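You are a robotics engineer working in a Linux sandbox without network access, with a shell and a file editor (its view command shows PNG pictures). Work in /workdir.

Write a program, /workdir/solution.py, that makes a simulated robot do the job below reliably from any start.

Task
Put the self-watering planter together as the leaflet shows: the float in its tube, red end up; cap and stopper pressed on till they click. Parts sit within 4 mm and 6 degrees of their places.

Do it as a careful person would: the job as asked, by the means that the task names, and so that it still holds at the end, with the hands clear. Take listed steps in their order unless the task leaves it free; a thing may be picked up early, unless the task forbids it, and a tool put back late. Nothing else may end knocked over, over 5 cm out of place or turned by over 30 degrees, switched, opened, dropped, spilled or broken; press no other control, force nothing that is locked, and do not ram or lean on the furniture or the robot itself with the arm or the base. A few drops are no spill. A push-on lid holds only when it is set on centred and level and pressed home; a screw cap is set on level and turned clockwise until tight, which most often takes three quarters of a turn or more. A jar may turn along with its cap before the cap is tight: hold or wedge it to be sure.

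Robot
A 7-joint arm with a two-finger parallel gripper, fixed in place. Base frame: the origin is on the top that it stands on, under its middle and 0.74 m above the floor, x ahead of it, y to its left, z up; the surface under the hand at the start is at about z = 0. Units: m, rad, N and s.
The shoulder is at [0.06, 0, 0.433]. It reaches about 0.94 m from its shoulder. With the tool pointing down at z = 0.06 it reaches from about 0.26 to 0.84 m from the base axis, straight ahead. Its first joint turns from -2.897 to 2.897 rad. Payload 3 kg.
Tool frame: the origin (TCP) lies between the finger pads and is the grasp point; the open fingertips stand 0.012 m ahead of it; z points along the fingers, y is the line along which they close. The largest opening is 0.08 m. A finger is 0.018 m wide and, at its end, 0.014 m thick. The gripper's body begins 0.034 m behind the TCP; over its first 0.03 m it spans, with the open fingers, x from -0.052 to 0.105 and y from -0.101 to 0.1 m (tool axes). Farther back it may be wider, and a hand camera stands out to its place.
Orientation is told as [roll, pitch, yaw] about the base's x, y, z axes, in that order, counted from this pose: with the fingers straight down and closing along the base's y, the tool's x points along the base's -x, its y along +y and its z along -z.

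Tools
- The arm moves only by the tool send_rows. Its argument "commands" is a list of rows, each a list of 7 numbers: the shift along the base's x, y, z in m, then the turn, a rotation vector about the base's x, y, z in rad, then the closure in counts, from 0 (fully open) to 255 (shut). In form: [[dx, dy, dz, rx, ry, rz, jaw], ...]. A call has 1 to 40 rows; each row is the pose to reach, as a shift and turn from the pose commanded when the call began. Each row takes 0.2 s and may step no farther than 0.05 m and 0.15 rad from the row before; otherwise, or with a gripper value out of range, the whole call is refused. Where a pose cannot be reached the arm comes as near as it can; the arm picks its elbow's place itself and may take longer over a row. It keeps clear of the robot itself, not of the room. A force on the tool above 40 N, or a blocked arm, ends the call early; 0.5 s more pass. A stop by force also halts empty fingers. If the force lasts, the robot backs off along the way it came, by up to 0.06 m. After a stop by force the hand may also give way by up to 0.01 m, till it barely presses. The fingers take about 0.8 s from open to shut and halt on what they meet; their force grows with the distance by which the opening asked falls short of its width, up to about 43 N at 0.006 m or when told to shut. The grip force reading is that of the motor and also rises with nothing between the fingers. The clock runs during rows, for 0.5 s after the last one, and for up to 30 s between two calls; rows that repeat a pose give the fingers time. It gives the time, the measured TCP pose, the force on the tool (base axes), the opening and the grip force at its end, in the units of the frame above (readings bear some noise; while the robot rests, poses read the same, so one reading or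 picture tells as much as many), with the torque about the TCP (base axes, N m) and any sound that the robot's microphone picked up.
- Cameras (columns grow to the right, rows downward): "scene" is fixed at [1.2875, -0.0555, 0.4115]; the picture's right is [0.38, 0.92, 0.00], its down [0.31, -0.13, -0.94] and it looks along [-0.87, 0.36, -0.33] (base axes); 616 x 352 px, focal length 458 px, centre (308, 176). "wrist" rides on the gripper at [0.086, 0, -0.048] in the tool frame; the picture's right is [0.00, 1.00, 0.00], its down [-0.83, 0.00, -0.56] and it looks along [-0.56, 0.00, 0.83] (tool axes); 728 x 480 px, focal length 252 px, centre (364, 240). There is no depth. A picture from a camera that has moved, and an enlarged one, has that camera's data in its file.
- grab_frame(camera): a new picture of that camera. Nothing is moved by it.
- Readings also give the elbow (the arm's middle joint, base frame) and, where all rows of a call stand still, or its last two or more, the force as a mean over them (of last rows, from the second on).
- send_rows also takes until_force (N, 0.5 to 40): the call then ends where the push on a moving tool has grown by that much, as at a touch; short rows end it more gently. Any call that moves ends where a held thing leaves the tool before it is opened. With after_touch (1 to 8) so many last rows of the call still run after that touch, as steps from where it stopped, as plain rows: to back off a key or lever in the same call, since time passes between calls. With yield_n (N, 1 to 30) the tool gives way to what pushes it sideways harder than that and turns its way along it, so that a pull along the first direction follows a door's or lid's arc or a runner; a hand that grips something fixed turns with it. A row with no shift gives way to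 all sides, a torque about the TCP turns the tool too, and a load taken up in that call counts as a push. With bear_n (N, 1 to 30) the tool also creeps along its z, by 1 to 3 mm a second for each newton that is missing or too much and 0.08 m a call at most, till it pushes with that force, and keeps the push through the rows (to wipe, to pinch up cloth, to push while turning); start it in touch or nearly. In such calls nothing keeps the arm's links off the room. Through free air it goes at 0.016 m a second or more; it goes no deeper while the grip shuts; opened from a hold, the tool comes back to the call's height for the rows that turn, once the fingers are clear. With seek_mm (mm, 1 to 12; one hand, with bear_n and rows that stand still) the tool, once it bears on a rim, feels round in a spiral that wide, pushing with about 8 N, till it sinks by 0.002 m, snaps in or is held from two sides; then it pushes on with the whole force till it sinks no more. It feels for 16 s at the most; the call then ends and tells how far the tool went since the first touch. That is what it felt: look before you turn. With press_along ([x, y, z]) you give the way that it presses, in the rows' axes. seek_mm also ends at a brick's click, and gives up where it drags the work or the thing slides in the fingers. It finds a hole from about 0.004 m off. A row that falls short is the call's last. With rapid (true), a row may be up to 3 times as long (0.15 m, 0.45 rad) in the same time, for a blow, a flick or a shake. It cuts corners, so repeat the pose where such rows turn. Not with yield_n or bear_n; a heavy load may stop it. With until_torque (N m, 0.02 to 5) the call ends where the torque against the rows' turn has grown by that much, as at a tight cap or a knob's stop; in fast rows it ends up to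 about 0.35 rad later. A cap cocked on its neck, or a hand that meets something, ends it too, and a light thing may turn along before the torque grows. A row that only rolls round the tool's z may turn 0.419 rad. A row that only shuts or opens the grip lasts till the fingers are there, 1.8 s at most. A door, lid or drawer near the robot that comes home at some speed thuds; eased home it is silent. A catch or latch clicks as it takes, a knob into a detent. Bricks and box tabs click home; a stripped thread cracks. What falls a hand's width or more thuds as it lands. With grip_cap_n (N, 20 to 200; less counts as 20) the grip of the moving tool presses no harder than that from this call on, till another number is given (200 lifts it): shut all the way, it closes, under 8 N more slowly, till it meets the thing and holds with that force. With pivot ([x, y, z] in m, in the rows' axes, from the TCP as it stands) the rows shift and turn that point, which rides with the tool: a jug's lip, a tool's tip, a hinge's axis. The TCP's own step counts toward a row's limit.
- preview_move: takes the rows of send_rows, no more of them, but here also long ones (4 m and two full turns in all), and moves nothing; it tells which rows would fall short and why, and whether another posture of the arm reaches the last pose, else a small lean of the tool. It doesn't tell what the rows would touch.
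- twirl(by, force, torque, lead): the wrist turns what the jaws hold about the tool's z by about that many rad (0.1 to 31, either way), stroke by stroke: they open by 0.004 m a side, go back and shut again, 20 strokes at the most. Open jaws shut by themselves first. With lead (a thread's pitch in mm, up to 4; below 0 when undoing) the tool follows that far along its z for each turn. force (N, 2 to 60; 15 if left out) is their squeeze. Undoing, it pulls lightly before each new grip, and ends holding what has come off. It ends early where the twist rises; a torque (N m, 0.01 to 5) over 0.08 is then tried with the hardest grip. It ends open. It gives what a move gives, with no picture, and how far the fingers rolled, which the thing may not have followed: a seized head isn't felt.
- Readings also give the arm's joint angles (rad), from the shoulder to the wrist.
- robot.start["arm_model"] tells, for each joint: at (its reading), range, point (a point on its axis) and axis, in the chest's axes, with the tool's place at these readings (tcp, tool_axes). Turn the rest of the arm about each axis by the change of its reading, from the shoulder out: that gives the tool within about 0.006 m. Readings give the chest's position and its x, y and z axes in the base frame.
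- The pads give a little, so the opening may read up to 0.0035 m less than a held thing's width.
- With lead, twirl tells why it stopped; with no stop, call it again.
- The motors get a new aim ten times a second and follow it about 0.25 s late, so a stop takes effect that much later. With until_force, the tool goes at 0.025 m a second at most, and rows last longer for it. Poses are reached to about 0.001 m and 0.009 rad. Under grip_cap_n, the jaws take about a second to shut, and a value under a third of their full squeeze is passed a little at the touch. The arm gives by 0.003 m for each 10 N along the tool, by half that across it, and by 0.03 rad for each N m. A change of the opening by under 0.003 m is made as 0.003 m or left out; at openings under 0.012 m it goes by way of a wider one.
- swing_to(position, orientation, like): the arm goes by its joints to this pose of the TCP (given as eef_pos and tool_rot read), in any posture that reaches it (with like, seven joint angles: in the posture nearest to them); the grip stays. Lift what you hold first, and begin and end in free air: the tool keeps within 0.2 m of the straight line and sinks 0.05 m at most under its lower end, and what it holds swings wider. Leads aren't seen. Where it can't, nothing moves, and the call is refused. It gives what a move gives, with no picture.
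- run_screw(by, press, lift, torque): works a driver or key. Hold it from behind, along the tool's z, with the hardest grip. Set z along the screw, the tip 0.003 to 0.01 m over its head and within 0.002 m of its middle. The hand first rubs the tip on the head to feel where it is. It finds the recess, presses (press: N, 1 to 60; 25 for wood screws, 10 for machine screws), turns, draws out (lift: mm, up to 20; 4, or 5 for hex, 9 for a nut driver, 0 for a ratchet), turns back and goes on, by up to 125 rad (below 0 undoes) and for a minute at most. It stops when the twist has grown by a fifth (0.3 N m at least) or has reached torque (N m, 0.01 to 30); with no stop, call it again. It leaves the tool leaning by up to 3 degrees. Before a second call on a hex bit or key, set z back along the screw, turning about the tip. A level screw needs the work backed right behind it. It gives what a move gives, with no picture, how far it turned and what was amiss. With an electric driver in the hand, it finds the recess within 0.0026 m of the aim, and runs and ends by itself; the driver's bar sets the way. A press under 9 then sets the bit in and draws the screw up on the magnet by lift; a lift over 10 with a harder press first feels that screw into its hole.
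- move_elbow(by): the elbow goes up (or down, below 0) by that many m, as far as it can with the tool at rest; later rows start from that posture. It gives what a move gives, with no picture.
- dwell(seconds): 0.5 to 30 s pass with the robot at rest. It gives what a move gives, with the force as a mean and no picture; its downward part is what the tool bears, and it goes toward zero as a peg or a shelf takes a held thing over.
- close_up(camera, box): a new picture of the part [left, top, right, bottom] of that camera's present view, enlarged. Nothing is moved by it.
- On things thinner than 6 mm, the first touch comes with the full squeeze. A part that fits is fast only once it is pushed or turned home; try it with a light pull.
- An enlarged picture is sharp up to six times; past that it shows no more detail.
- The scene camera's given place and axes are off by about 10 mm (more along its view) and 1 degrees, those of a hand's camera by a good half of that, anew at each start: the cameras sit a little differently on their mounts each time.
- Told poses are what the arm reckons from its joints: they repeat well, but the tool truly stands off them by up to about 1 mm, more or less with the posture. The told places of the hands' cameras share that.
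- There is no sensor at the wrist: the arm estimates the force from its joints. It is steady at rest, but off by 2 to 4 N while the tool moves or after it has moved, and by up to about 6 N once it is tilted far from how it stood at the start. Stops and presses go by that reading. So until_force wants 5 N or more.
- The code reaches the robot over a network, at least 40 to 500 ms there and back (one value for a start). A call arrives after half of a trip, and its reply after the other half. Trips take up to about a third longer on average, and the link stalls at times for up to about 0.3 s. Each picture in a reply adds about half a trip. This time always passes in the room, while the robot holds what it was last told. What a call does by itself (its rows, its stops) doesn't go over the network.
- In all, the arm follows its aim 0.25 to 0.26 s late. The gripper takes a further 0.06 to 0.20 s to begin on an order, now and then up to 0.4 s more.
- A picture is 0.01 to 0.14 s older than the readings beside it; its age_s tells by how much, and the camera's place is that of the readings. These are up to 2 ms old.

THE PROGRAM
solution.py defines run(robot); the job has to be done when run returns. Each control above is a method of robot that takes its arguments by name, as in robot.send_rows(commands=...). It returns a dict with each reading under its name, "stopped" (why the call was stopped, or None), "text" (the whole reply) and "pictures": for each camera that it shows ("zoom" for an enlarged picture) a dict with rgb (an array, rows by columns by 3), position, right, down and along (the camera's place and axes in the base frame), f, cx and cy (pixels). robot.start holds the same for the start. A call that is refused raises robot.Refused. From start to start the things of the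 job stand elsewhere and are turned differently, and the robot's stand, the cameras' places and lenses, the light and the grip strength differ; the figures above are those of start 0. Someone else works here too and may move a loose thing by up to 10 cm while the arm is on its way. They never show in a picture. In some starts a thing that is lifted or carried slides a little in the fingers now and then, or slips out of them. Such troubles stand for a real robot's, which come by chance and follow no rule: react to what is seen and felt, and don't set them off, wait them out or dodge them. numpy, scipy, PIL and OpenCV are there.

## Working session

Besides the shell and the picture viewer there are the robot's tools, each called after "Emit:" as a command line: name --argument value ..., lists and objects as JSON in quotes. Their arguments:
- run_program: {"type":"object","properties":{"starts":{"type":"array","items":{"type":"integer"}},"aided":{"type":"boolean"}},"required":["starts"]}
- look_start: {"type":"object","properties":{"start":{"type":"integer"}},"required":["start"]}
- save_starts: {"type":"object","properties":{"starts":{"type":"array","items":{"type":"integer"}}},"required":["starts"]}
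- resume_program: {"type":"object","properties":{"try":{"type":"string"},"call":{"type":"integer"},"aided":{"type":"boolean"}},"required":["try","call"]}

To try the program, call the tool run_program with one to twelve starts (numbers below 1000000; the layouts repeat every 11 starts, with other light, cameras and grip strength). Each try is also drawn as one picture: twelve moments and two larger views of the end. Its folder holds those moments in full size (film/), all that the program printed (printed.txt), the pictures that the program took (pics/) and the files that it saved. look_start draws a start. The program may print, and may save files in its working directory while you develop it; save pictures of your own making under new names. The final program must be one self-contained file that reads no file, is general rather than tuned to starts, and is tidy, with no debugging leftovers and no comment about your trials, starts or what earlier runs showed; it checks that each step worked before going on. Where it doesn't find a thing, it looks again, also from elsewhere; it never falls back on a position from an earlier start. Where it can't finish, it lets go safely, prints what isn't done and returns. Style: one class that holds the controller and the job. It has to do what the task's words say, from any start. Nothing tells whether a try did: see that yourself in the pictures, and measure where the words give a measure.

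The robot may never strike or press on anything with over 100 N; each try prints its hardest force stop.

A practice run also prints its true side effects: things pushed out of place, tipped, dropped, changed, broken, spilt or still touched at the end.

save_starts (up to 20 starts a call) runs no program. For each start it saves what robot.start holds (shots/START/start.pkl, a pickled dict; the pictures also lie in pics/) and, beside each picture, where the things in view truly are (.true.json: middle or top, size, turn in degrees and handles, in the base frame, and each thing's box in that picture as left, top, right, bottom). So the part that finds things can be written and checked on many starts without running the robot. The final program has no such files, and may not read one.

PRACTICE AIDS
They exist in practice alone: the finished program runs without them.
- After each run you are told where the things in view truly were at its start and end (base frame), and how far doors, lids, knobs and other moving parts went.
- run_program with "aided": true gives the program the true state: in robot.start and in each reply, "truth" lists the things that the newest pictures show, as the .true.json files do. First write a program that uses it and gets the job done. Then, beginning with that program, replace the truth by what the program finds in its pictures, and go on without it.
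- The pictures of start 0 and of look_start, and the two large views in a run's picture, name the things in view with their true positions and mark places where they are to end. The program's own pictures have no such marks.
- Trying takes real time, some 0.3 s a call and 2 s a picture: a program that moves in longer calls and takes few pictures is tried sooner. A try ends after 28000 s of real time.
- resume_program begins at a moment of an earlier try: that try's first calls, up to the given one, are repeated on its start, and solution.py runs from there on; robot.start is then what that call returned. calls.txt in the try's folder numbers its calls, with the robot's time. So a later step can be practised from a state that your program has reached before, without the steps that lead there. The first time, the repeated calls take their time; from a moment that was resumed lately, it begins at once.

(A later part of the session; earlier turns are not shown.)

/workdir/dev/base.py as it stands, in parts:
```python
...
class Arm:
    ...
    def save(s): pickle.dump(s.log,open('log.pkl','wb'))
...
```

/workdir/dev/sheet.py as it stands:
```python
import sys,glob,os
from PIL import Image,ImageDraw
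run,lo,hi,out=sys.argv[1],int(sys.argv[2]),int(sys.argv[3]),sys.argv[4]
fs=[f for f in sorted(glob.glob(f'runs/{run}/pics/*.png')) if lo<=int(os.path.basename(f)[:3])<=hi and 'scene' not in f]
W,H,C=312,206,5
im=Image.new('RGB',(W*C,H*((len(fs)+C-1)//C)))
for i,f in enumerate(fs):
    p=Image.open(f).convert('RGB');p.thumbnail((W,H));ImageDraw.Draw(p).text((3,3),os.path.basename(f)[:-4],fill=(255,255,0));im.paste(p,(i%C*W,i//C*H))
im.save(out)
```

View /workdir/v/s358.png

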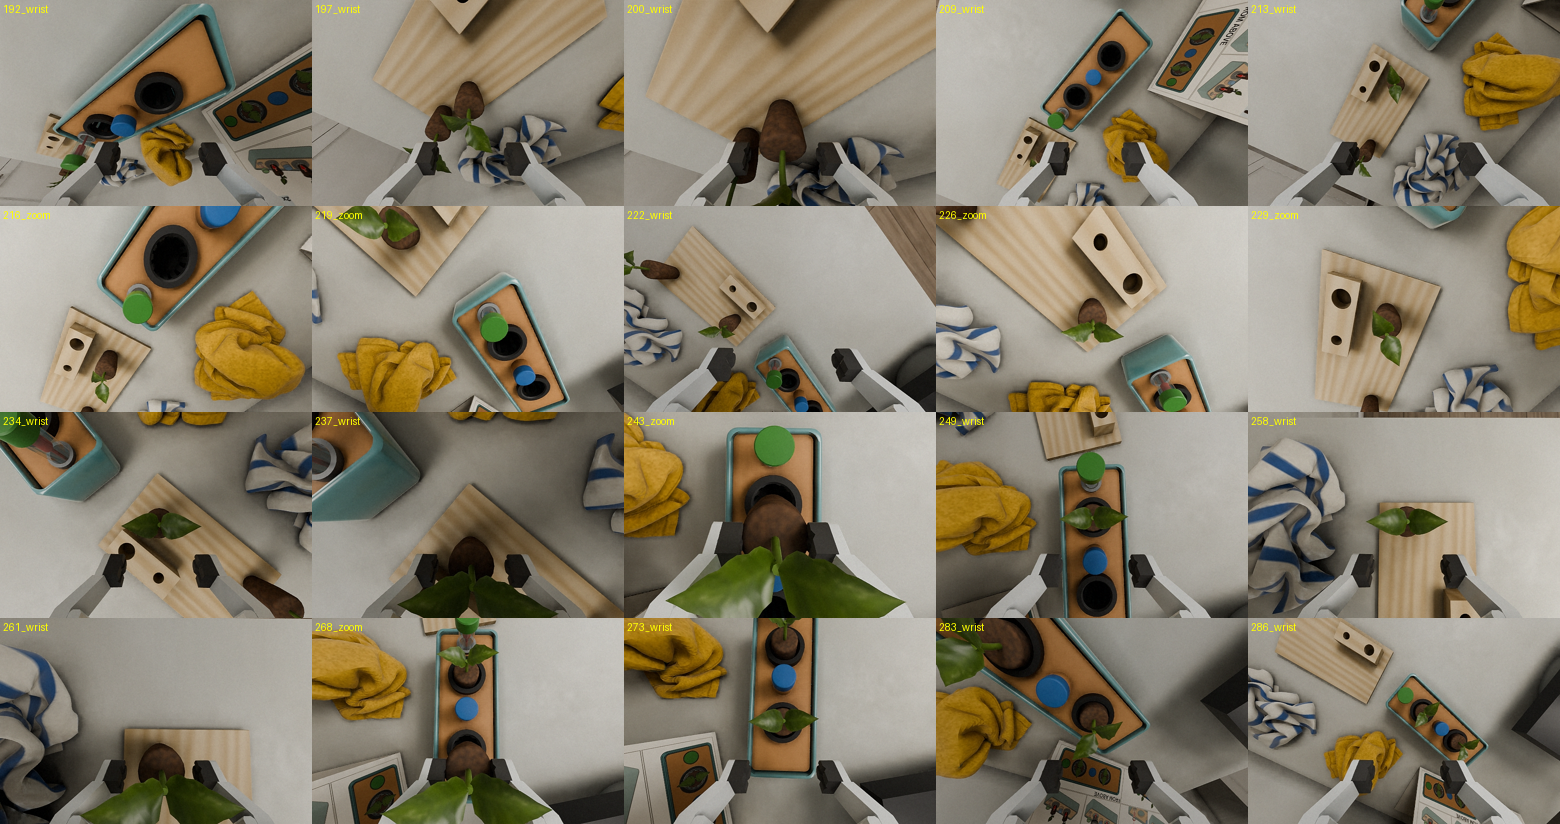

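View /workdir/v/s360.png

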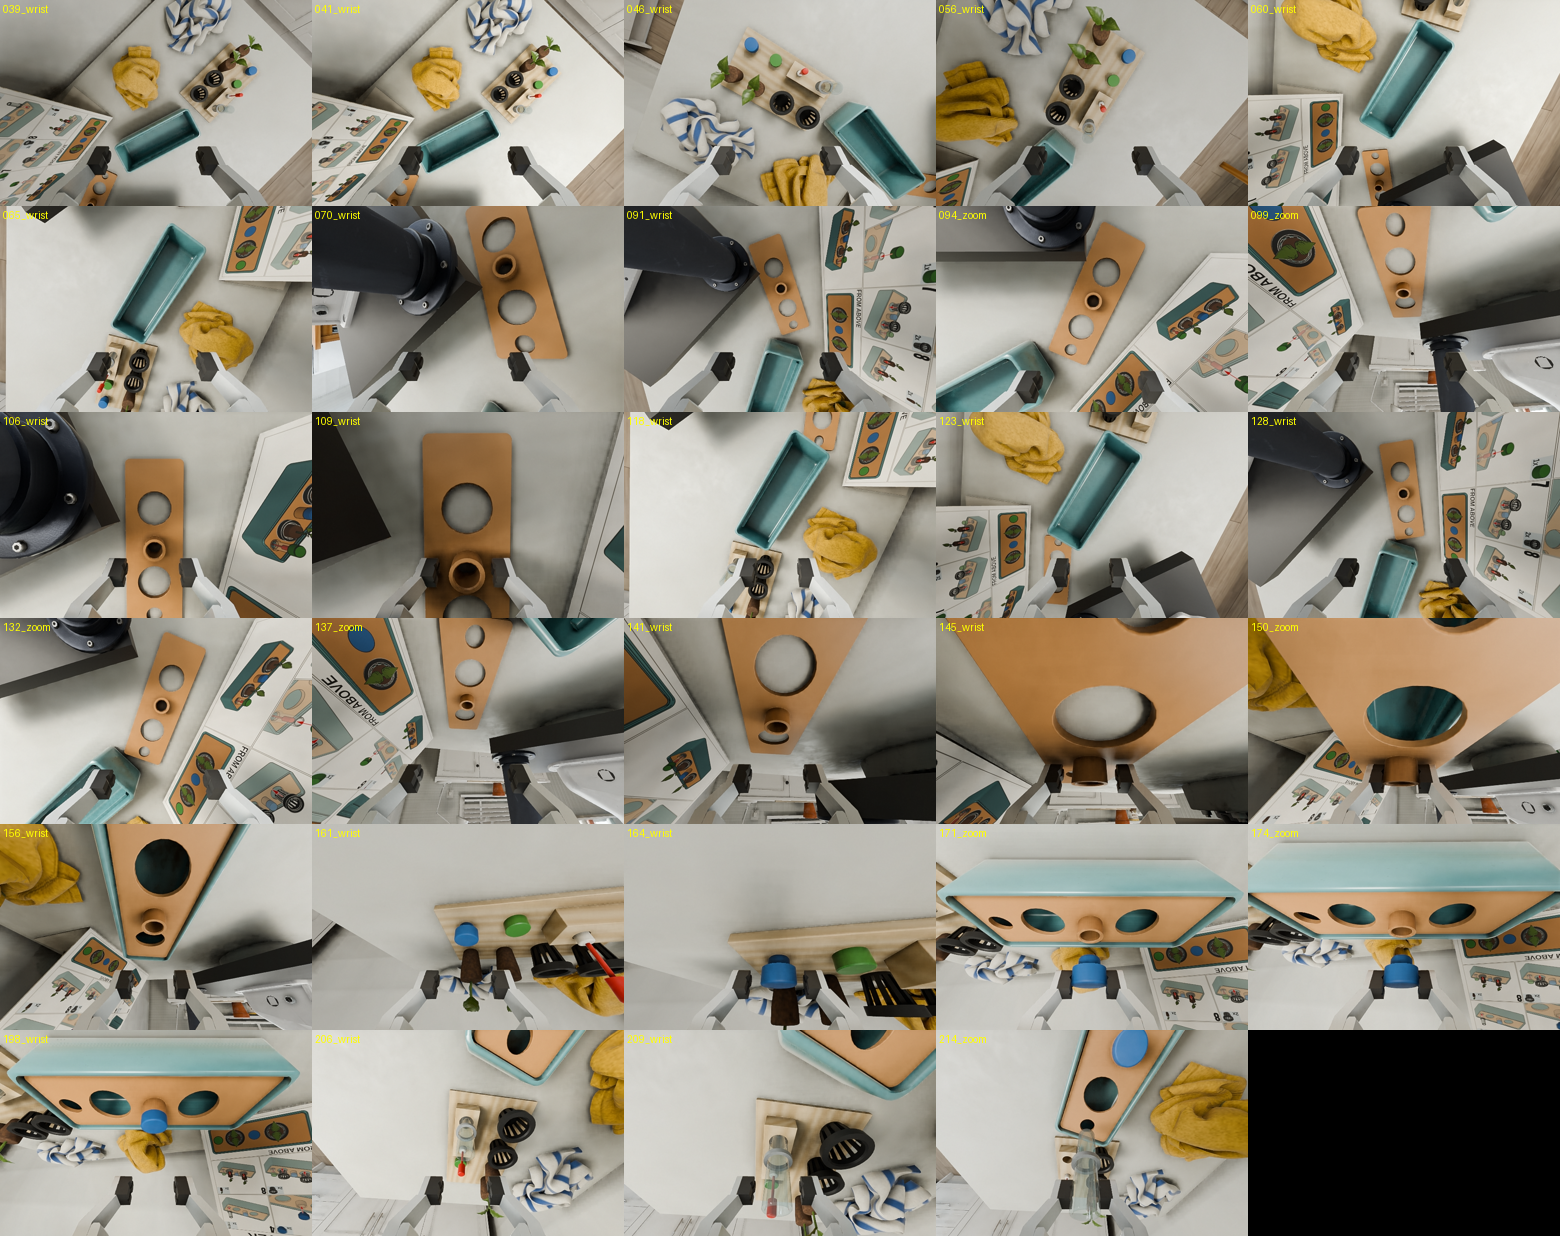

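```bash
cd /workdir; cat > dev/sheet2.py <<'E'
from PIL import Image,ImageDraw
P={354:146,355:148,356:153,357:159,358:147,359:142,360:252,361:150,362:141,363:159,364:146}
W,H,C=390,300,4
im=Image.new('RGB',(W*C,H*3))
for i,(s,n) in enumerate(P.items()):
    p=Image.open(f'runs/089_start{s}/pics/{n:03d}_zoom.png').convert('RGB');p.thumbnail((W,H));ImageDraw.Draw(p).text((3,3),f'{s} {n}',fill=(255,255,0));im.paste(p,(i%C*W,i//C*H))
im.save('v/red.png')
E
python3 dev/sheet2.py
cmp solution.py runs/089_start354/solution.py && echo same-as-tested
grep -n '^class \|^def run' solution.py; grep -n 'print(' solution.py; grep -n '#' solution.py | grep -v -- '-----' | cut -c1-150 | head -40
python3 - <<'E'
import ast,re,collections
s=open('/workdir/solution.py').read(); t=ast.parse(s)
names=[n.name for n in ast.walk(t) if isinstance(n,ast.FunctionDef)]+[x.id for n in t.body if isinstance(n,ast.Assign) for y in n.targets for x in ast.walk(y) if isinstance(x,ast.Name)]
names+=[a.asname or a.name for n in t.body if isinstance(n,(ast.Import,ast.ImportFrom)) for a in n.names]
print('unused:',[n for n in set(names) if len(re.findall(r'\b'+n+r'\b',s))<2])
E
tail -50 solution.py
```

```text
same-as-tested
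1094:class PlanterAssembler:
2280:def run(robot):
2110:            print(f'Not sure: the {item.part.name} sits in its place, but was not heard to click.')
2151:            print(f'Not sure: the {item.part.name} was felt to go into its place, but could not be seen there.')
2262:                    print('Not done: a seedling is no longer in its basket.')
2264:                    print('Not done: a seedling is in its basket, but is turned askew.')
2269:            print('Not done: the trough was not found, so nothing is assembled.')
2276:            print(f'Not done: the {step.part.name} is not in its place, nor is what follows it in the leaflet.')
137:# A pose of the hand is (x, y, z, yaw, lean, roll). Its yaw is not wrapped, so it also tells how far the wrist is wound.
138:# A lean above 0 raises the camera's side of the hand.
143:EASY_POSTURE = (-0.2, 0.0, 2.6, 0.0, 0.77, 0.0)  # joints 2 to 7
299:# Each gives the poses between the two ends of a way.
307:# A part's own frame has its origin under the middle of its foot.
414:CAP_MOUTH = ring(0.008, 0), ring(0.0132, 0)  # inside it, and on its rim
558:# How much a pixel looks like a colour, from its log(red/green), log(blue/green) and brightness.
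1051:WIDE_BERTH, NARROW_BERTH = 0.015, 0.004  # how far the hand keeps from things that are not of the job
unused: ['__init__']
    def look_down_on(self, item):
        """A picture from straight over a seated thing, in which the trough is measured anew; None if there is none."""
        if not self.hover_over(item.place[:3, 3] + item.part.bounds[0].sum(0) * 0.75 * UP, 0.22):
            return None
        view = self.look()
        self.trough.place = align([self.uncovered(view)], TROUGH, self.trough.place, (0.003, 0.003, 0, 0, 0, 0.02))
        return view

    def centre_gauge(self):
        """The play of deck, tube and float adds up, so the gauge is taken by its cap and centred by the trough."""
        for _ in range(3):
            view = self.look_down_on(self.cap)
            if view is None:
                return
            place = align([view], CAP, self.cap.place, (0.002, 0.002, 0, 0, 0, 0), 0.003)
            shift = (apply(self.trough.place, [GAUGE_HOLE, 0, 0]) - place[:3, 3])[:2]
            if support(view, CAP, place) < 0.6 or not 0.0011 < norm(shift) < 0.005:
                return
            self.shift_assembly(self.tube, frame(place[:3, 3] - self.cap.place[:3, 3]) @ self.tube.place)
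            if not self.nudge(self.cap, np.r_[shift, 0, 0, 0, 0], [self.tube, self.cap, self.float]):
                return

    def check_over(self, done):
        """A last look at gauge and seedlings, which a touch may have shifted; tells what isn't as the leaflet shows."""
        if self.cap.carrier:
            self.centre_gauge()
        for item, target in done:
            if item.part is SEEDLING:
                self.look_down_on(item)
                if not (self.inspect(item, target) and self.finish(item, target)):
                    print('Not done: a seedling is no longer in its basket.')
                elif abs(askew(item.place, target)) > 0.1:
                    print('Not done: a seedling is in its basket, but is turned askew.')

    def run(self):
        self.survey()
        if self.trough.missing or not self.find_planter():
            print('Not done: the trough was not found, so nothing is assembled.')
            return
        if not self.board.missing and local(self.trough.place, self.board.place[:3, 3])[0] < 0:
            self.trough.place = self.trough.place @ upright(0, 0, 0, np.pi)
        done, left = self.assemble()
        self.check_over(done)
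        for step in left[:1]:
            print(f'Not done: the {step.part.name} is not in its place, nor is what follows it in the leaflet.')
        self.hover_over(self.trough.place[:3, 3], 0.36)


def run(robot):
    PlanterAssembler(robot).run()
```

View /workdir/v/red.png

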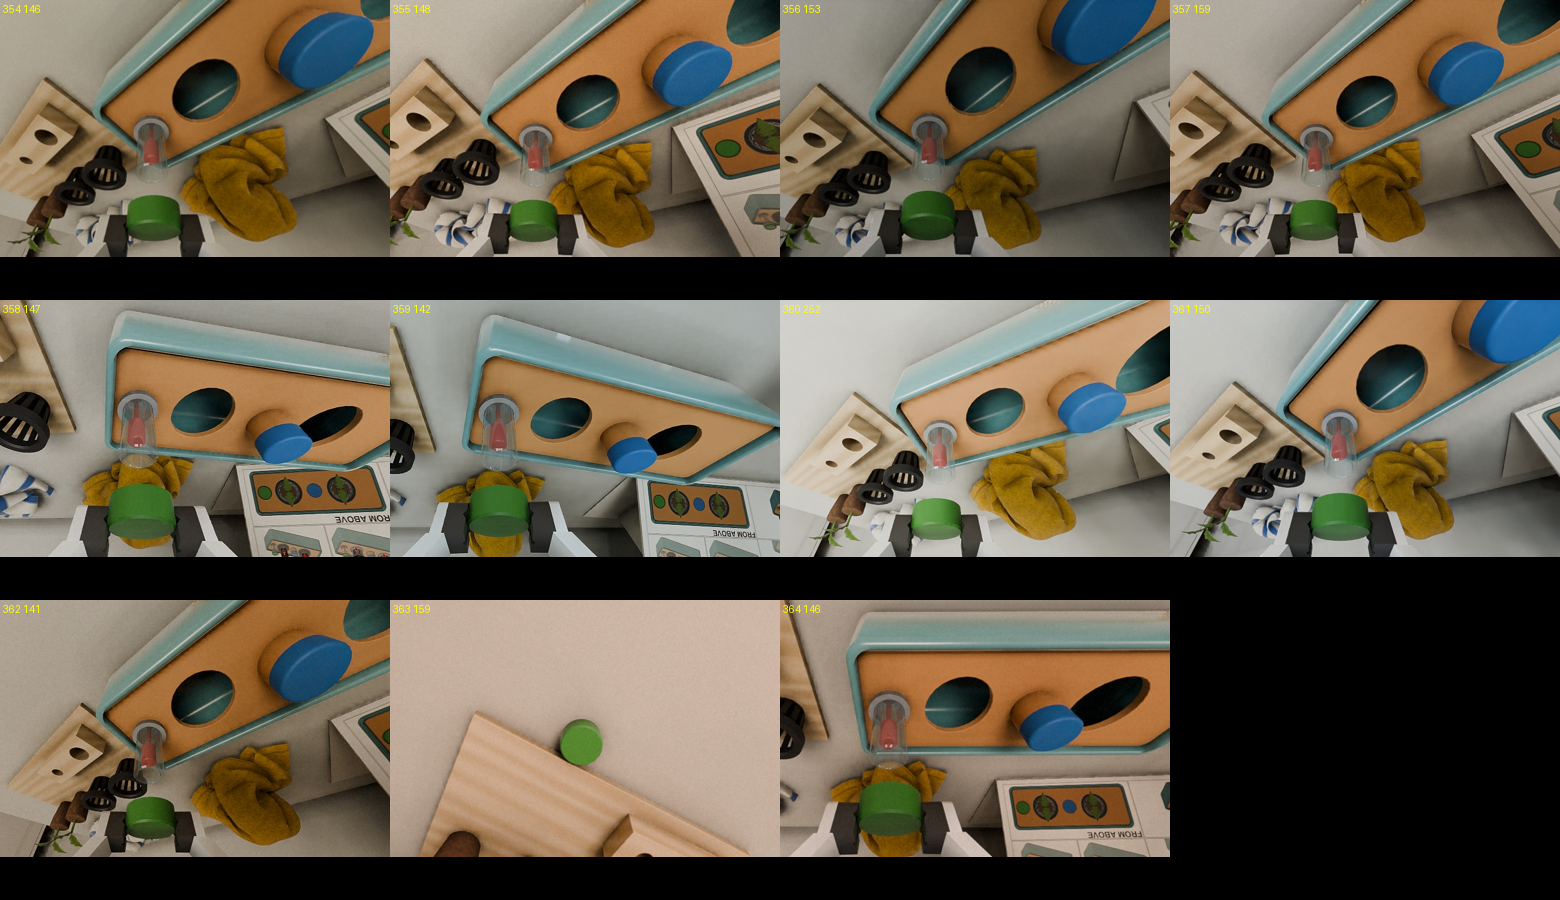

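```bash
cd /workdir; python3 dev/sheet.py 089_start363 125 198 v/s363.png; python3 - <<'E'
# wrist pictures between successive in-hand close-ups: more than four means an extra search
import glob,os
for d in sorted(glob.glob('/workdir/runs/089*')):
    seq=[os.path.basename(f) for f in sorted(glob.glob(d+'/pics/*.png')) if 'scene' not in f]
    print(d[-3:], ''.join('Z' if 'zoom' in s else '.' for s in seq))
E
```

```text
354 .............Z...Z...Z...Z...Z.Z...Z...Z...Z...Z......
355 .............Z...Z...Z...Z...Z...Z...Z...Z...Z.......
356 ..............Z...Z...Z...Z...Z.Z...Z...Z...Z...Z.......
357 .............Z...Z...Z....Z...Z...Z...Z...Z...Z........
358 .............Z...Z...Z...Z...Z...Z...Z.....ZZ.ZZ..Z...Z........
359 .............Z...Z...Z...Z...Z...Z...Z...Z...Z.......
360 ...................ZZ.....ZZ..Z...ZZ...Z...Z...Z...Z...Z...Z...Z.......
361 .............Z...Z...Z...Z...Z.Z...Z...Z...Z....Z......
362 .............Z...Z...Z...Z...Z...ZZ.Z...Z...Z....Z.......
363 .............Z...Z...Z...Z.....ZZ..Z...Z...Z...Z...Z......
364 .............Z...Z...Z...Z...Z...Z...Z...Z...Z........
```

View /workdir/v/s363.png

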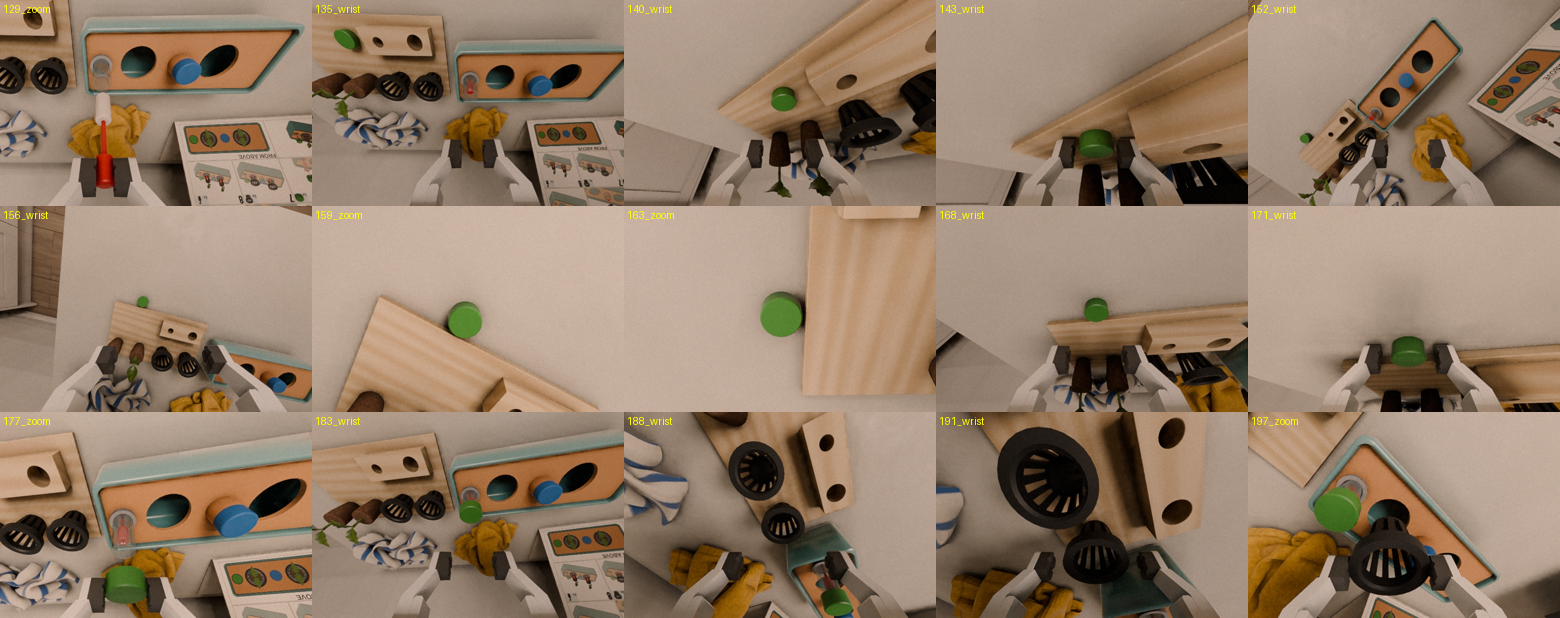

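```bash
cd /workdir; cat > dev/sheet3.py <<'E'
import glob,os
from PIL import Image,ImageDraw
R=[(362,150,176),(357,118,139),(361,224,247),(362,220,244),(354,146,160),(356,153,166),(361,150,164)]
W,H,C=260,172,6
im=Image.new('RGB',(W*C,H*len(R)))
for r,(s,lo,hi) in enumerate(R):
    fs=[f for f in sorted(glob.glob(f'runs/089_start{s}/pics/*.png')) if lo<=int(os.path.basename(f)[:3])<=hi][-C:]
    for i,f in enumerate(fs):
        p=Image.open(f).convert('RGB');p.thumbnail((W,H));ImageDraw.Draw(p).text((3,3),f'{s} '+os.path.basename(f)[:-4],fill=(255,255,0));im.paste(p,(i*W,r*H))
im.save('v/odd.png')
E
python3 dev/sheet3.py; sed -n 96,116p runs/089_start360/calls.txt | tr '\n' ';'
```

```text
96 226.6 s preview_move;97 232.2 s send_rows;98 234.2 s send_rows;99 234.2 s grab_frame;100 235.6 s send_rows;101 236.0 s preview_move;102 242.0 s send_rows;103 244.4 s send_rows;104 244.5 s grab_frame;105 245.6 s preview_move;106 248.2 s send_rows;107 248.2 s close_up;108 249.3 s preview_move;109 255.5 s send_rows;110 260.3 s send_rows;111 260.4 s close_up;112 265.6 s preview_move;113 266.8 s send_rows;114 269.3 s send_rows;115 269.4 s grab_frame;116 270.7 s send_rows;
```

View /workdir/v/odd.png

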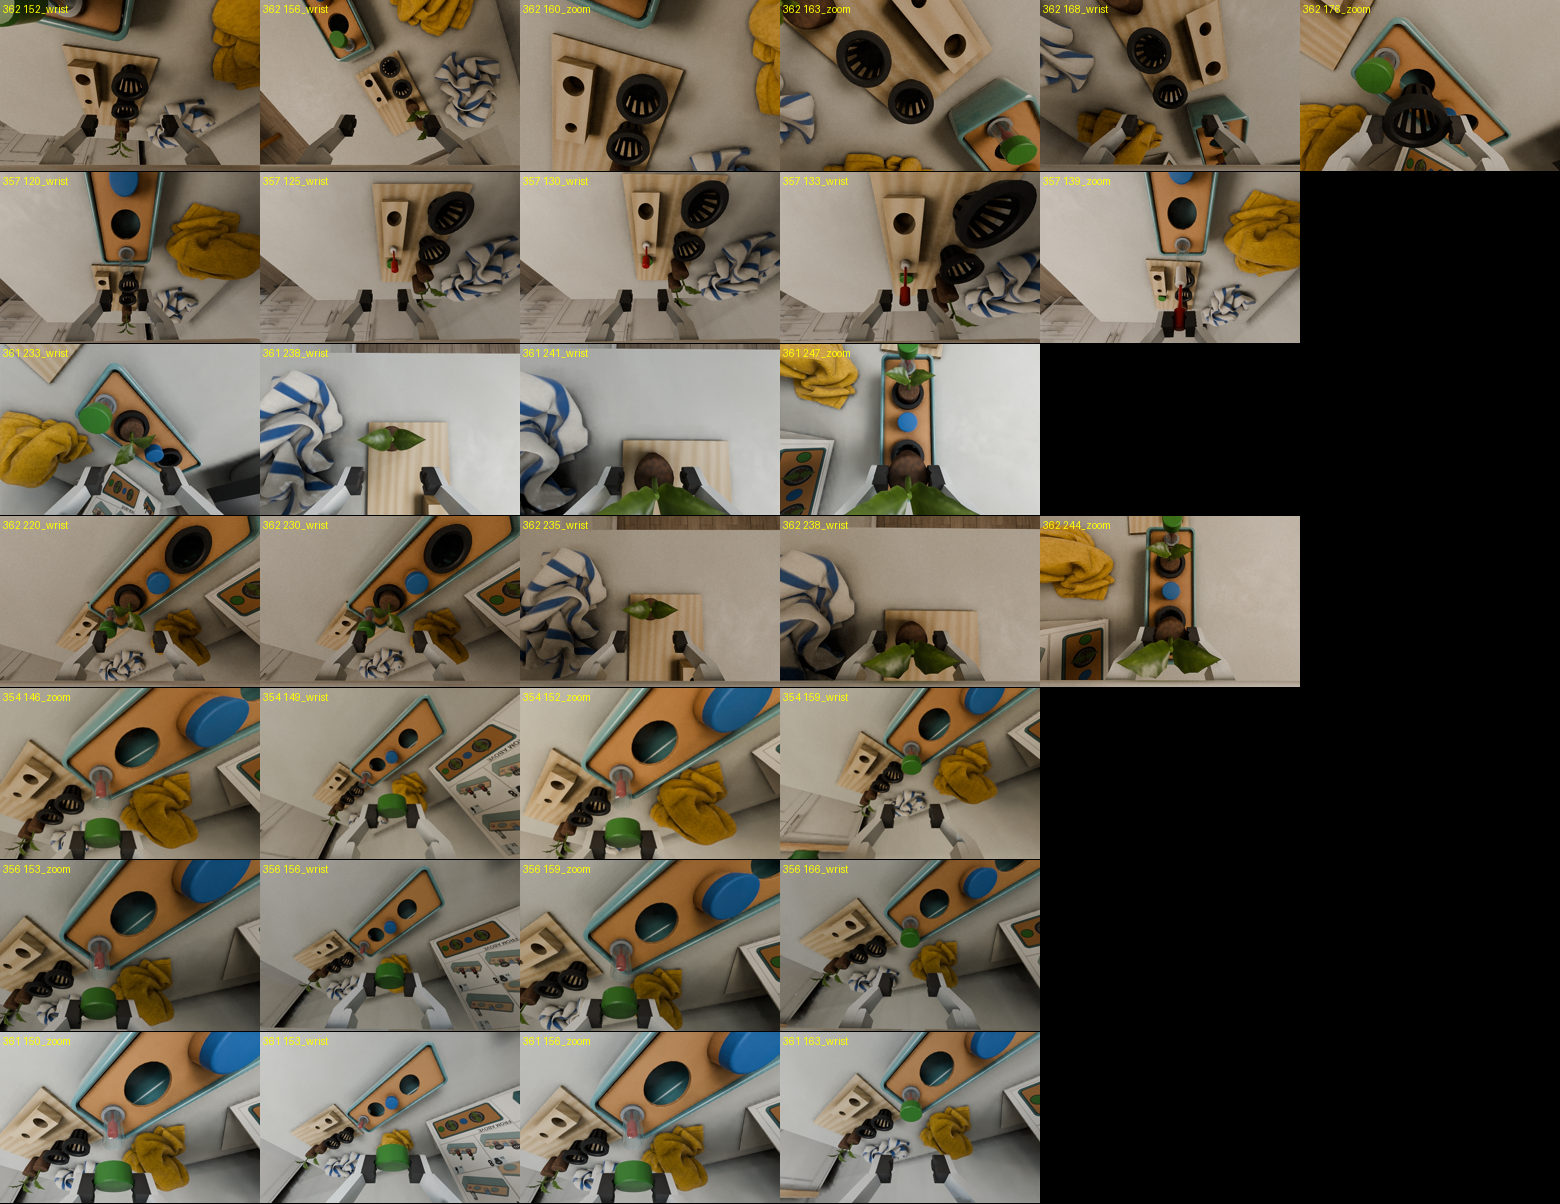

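```bash
cd /workdir; sed -n 40,92p runs/089_start360/calls.txt | tr '\n' ';'; echo; ls runs/089_start360/pics | grep png | cut -c1-5 | head -32 | tr '\n' ' '; echo; grep -n "def drag" -A32 src/d_job.py | head -90
```

```text
40 75.3 s swing_to;41 76.1 s preview_move;42 81.9 s send_rows;43 85.7 s send_rows;44 85.8 s grab_frame;45 90.3 s preview_move;46 93.2 s send_rows;47 93.3 s grab_frame;48 94.4 s preview_move;49 100.0 s send_rows;50 102.0 s send_rows;51 102.2 s grab_frame;52 132.4 s preview_move;53 133.2 s send_rows;54 138.1 s send_rows;55 138.1 s grab_frame;56 139.5 s send_rows;57 143.3 s send_rows;58 152.2 s send_rows;59 154.6 s send_rows;60 158.0 s send_rows;61 158.8 s send_rows;62 160.8 s send_rows;63 161.6 s send_rows;64 161.9 s preview_move;65 162.1 s preview_move;66 162.3 s preview_move;67 162.5 s preview_move;68 162.7 s preview_move;69 162.9 s preview_move;70 163.2 s preview_move;71 169.9 s send_rows;72 170.0 s grab_frame;73 171.2 s preview_move;74 174.2 s send_rows;75 174.3 s close_up;76 175.1 s preview_move;77 181.2 s send_rows;78 185.8 s send_rows;79 185.9 s close_up;80 193.5 s preview_move;81 194.7 s send_rows;82 200.9 s send_rows;83 207.3 s send_rows;84 207.4 s grab_frame;85 208.7 s send_rows;86 212.5 s send_rows;87 212.6 s grab_frame;88 213.9 s send_rows;89 219.1 s send_rows;90 219.5 s preview_move;91 220.4 s send_rows;92 221.6 s send_rows;
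000_s 000_w 002_s 005_w 007_w 011_w 013_w 017_w 020_w 025_w 029_w 033_w 035_w 039_w 041_w 046_w 056_w 060_w 065_w 070_w 091_w 094_z 099_z 106_w 109_w 118_w 123_w 128_w 132_z 137_z 141_w 145_w 
893:    def drag(self, item, path, hold):
894-        """Takes a lying thing along with the fingertips, which are in or behind it, for as long as it gives way."""
895-        poses, index = np.array([self.pose, *path]), 0
896-        while index < len(path):
897-            self.move(path[index:], 0.005, until_force=10)
898-            before, index = index, np.argmin(norm((poses - self.pose) * POSE_SCALE))
899-            if index < before + 2:
900-                break
901-        shift = (self.pose - [hold.pose, *hold.lift][index])[:3] * [1, 1, 0]
902-        item.place, item.missing = frame(shift) @ hold.trail[index], True
903-        self.fumbles.append(hold.pose)
904-        self.let_go(hold.opening, hold.way)
905-
906-    def descend(self, pose):
907-        self.creep(pose, 0.004, 7)
908-        return norm((self.pose - pose) * POSE_SCALE) < 0.004
909-
910-    def between_fingers(self, item):
911-        """False where the camera, if anything of the place is in its sight, doesn't show a thing there."""
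912-        view = self.look()
913-        place = align([view], item.part, item.place, (0.002, 0.002, 0, 0, 0, 0.02 * bool(item.part.symmetry)), 0.003)
914-        return outline(view, item.part, item.place).share < 0.1 or norm(place[:3, 3] - item.place[:3, 3]) < 0.004 and (
915-            contrast(view, item.part, place)[0] > 0.08 or support(view, item.part, place) > 0.3)
916-
917-    def close_on(self, item, hold, pose):
918-        """Shuts the fingers on a thing, near the pose of a hold; False where they didn't get it.
919-
920-        They are not told to shut all the way on a seedling: should its plug slip, they would jam under the leaves.
921-        """
922-        self.grip(hold.width - 0.014 if item.part is SEEDLING else 0)
923-        if abs(self.reading['finger_gap'] + 0.0015 - hold.width) > 0.005:
924-            return False
925-        self.held, self.width, item.takes = item, hold.width, item.takes + 1
```

```bash
cd /workdir; sed -n 86,96p runs/089_start360/calls.txt; cmp solution.py dev/final_089.py && printf 'def run(robot):\n    print(robot.start.get("stopped"), robot.start["text"][:700])\n' > solution.py
```

```text
86 212.5 s send_rows
87 212.6 s grab_frame
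88 213.9 s send_rows
89 219.1 s send_rows
90 219.5 s preview_move
91 220.4 s send_rows
92 221.6 s send_rows
93 222.3 s preview_move
94 225.7 s send_rows
95 225.8 s grab_frame
96 226.6 s preview_move
```

Emit:
resume_program --try "089_start360" --call 89

```text
start 360: the program ran to its end; ended at 219 s after 0 calls; force stops 0; side effects: wp deck is still touched; picture: runs/090_start360/film.png
truly, at the start (base frame, m): planter trough middle [0.016, 0.448, 0.035], turned 28.0 degrees; planter deck middle [-0.226, 0.197, 0.012], turned 66.0 degrees; gauge tube middle [0.219, 0.552, 0.061], turned 45.0 degrees; gauge float middle [0.262, 0.594, 0.053], turned 45.0 degrees; net basket middle [0.156, 0.601, 0.032], turned 45.0 degrees; seedling plug middle [0.255, 0.7, 0.056], turned 45.0 degrees; net basket middle [0.206, 0.652, 0.032], turned 45.0 degrees; seedling plug middle [0.299, 0.745, 0.056], turned 45.0 degrees; filler stopper middle [0.354, 0.686, 0.021], turned 45.0 degrees; gauge cap middle [0.308, 0.64, 0.016], turned 45.0 degrees; yellow t-shirt middle [-0.058, 0.66, 0.032], its own corners (two of the hem, then the upper outer ends) [[0.001, 0.608, 0.001], [-0.056, 0.652, 0.001], [-0.024, 0.765, 0.001], [-0.074, 0.567, 0.001]], the middle of its top edge [-0.102, 0.735, 0.005], 20% lying open; seedling board middle [0.251, 0.647, 0.018], turned 45.0 degrees
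truly, at the end (base frame, m): planter trough middle [0.016, 0.448, 0.035], turned 28.0 degrees; planter deck middle [-0.215, 0.288, 0.109], turned 56.0 degrees; gauge tube middle [0.219, 0.552, 0.061], turned 45.0 degrees; gauge float middle [0.262, 0.594, 0.053], turned 45.0 degrees; net basket middle [0.156, 0.601, 0.032], turned 45.0 degrees; seedling plug middle [0.255, 0.7, 0.056], turned 45.0 degrees; net basket middle [0.206, 0.652, 0.032], turned 45.0 degrees; seedling plug middle [0.299, 0.745, 0.056], turned 45.0 degrees; filler stopper middle [0.354, 0.686, 0.021], turned 45.0 degrees; gauge cap middle [0.308, 0.64, 0.016], turned 45.0 degrees; planter leaflet middle [-0.358, 0.409, 0.133], turned 52.0 degrees; yellow t-shirt middle [-0.058, 0.66, 0.032], its own corners (two of the hem, then the upper outer ends) [[0.001, 0.608, 0.001], [-0.056, 0.652, 0.001], [-0.024, 0.765, 0.001], [-0.074, 0.567, 0.001]], the middle of its top edge [-0.102, 0.735, 0.005], 20% lying open
None time: 219.1
eef_pos: [-0.2149, 0.2873, 0.1204]
tool_rot: [-0.004, 0.554, 0.976]
wrist_force: [0.4, -0.2, -0.3]
torque: [0.3, -0.36, -0.19]
finger_gap: 0.0294
grip_force: 39.9
joint angles: [1.497, 0.504, 0.639, 2.532, 0.45, 0.483, 0.703]
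elbow: [0.0259, 0.2138, 0.678]
joints allow a turn about the tool's z of: [1.571, -5.411]
chest position: [-0.0, 0.0002, 0.4331]
chest axes: [[1.0, 0.0, 0.0], [0.0, 1.0, 0.0], [0.0, 0.0, 1.0]]
```

Emit:
resume_program --try "089_start360" --call 91

```text
start 360: the program ran to its end; ended at 220 s after 0 calls; force stops 0; side effects: none; picture: runs/091_start360/film.png
truly, at the start (base frame, m): planter trough middle [0.016, 0.448, 0.035], turned 28.0 degrees; planter deck middle [-0.226, 0.197, 0.012], turned 66.0 degrees; gauge tube middle [0.219, 0.552, 0.061], turned 45.0 degrees; gauge float middle [0.262, 0.594, 0.053], turned 45.0 degrees; net basket middle [0.156, 0.601, 0.032], turned 45.0 degrees; seedling plug middle [0.255, 0.7, 0.056], turned 45.0 degrees; net basket middle [0.206, 0.652, 0.032], turned 45.0 degrees; seedling plug middle [0.299, 0.745, 0.056], turned 45.0 degrees; filler stopper middle [0.354, 0.686, 0.021], turned 45.0 degrees; gauge cap middle [0.308, 0.64, 0.016], turned 45.0 degrees; yellow t-shirt middle [-0.058, 0.66, 0.032], its own corners (two of the hem, then the upper outer ends) [[0.001, 0.608, 0.001], [-0.056, 0.652, 0.001], [-0.024, 0.765, 0.001], [-0.074, 0.567, 0.001]], the middle of its top edge [-0.102, 0.735, 0.005], 20% lying open; seedling board middle [0.251, 0.647, 0.018], turned 45.0 degrees
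truly, at the end (base frame, m): planter trough middle [0.016, 0.448, 0.035], turned 28.0 degrees; planter deck middle [-0.21, 0.29, 0.012], turned 54.0 degrees; gauge tube middle [0.219, 0.552, 0.061], turned 45.0 degrees; gauge float middle [0.262, 0.594, 0.053], turned 45.0 degrees; net basket middle [0.156, 0.601, 0.032], turned 45.0 degrees; seedling plug middle [0.255, 0.7, 0.056], turned 45.0 degrees; net basket middle [0.206, 0.652, 0.032], turned 45.0 degrees; seedling plug middle [0.299, 0.745, 0.056], turned 45.0 degrees; filler stopper middle [0.354, 0.686, 0.021], turned 45.0 degrees; gauge cap middle [0.308, 0.64, 0.016], turned 45.0 degrees; planter leaflet middle [-0.358, 0.409, 0.133], turned 52.0 degrees; yellow t-shirt middle [-0.058, 0.66, 0.032], its own corners (two of the hem, then the upper outer ends) [[0.001, 0.608, 0.001], [-0.056, 0.652, 0.001], [-0.024, 0.765, 0.001], [-0.074, 0.567, 0.001]], the middle of its top edge [-0.102, 0.735, 0.005], 20% lying open
stopped in row 3: the held thing left the tool; the commanded pose is now the measured one time: 220.4
eef_pos: [-0.2048, 0.294, 0.1405]
tool_rot: [0.002, 0.548, 0.958]
wrist_force: [-1.0, 0.1, 0.9]
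torque: [0.17, -0.49, 0.11]
finger_gap: 0.0
grip_force: 30.9
joint angles: [1.449, 0.429, 0.667, 2.555, 0.478, 0.531, 0.695]
elbow: [0.0319, 0.1948, 0.693]
joints allow a turn about the tool's z of: [1.571, -5.411]
chest position: [-0.0001, 0.0002, 0.4331]
chest axes: [[1.0, 0.0001, 0.0], [-0.0001, 1.0, 0.0], [0.0, 0.0, 1.0]]
stopped in row 3: the held thing left the tool; the commanded pose is now the measured one
```

```bash
cd /workdir; cp dev/final_089.py solution.py; cmp solution.py runs/089_start364/solution.py && echo identical-to-tested; python3 -m py_compile solution.py && wc -l solution.py; tail -3 solution.py
```

```text
identical-to-tested
2281 solution.py

def run(robot):
    PlanterAssembler(robot).run()
```

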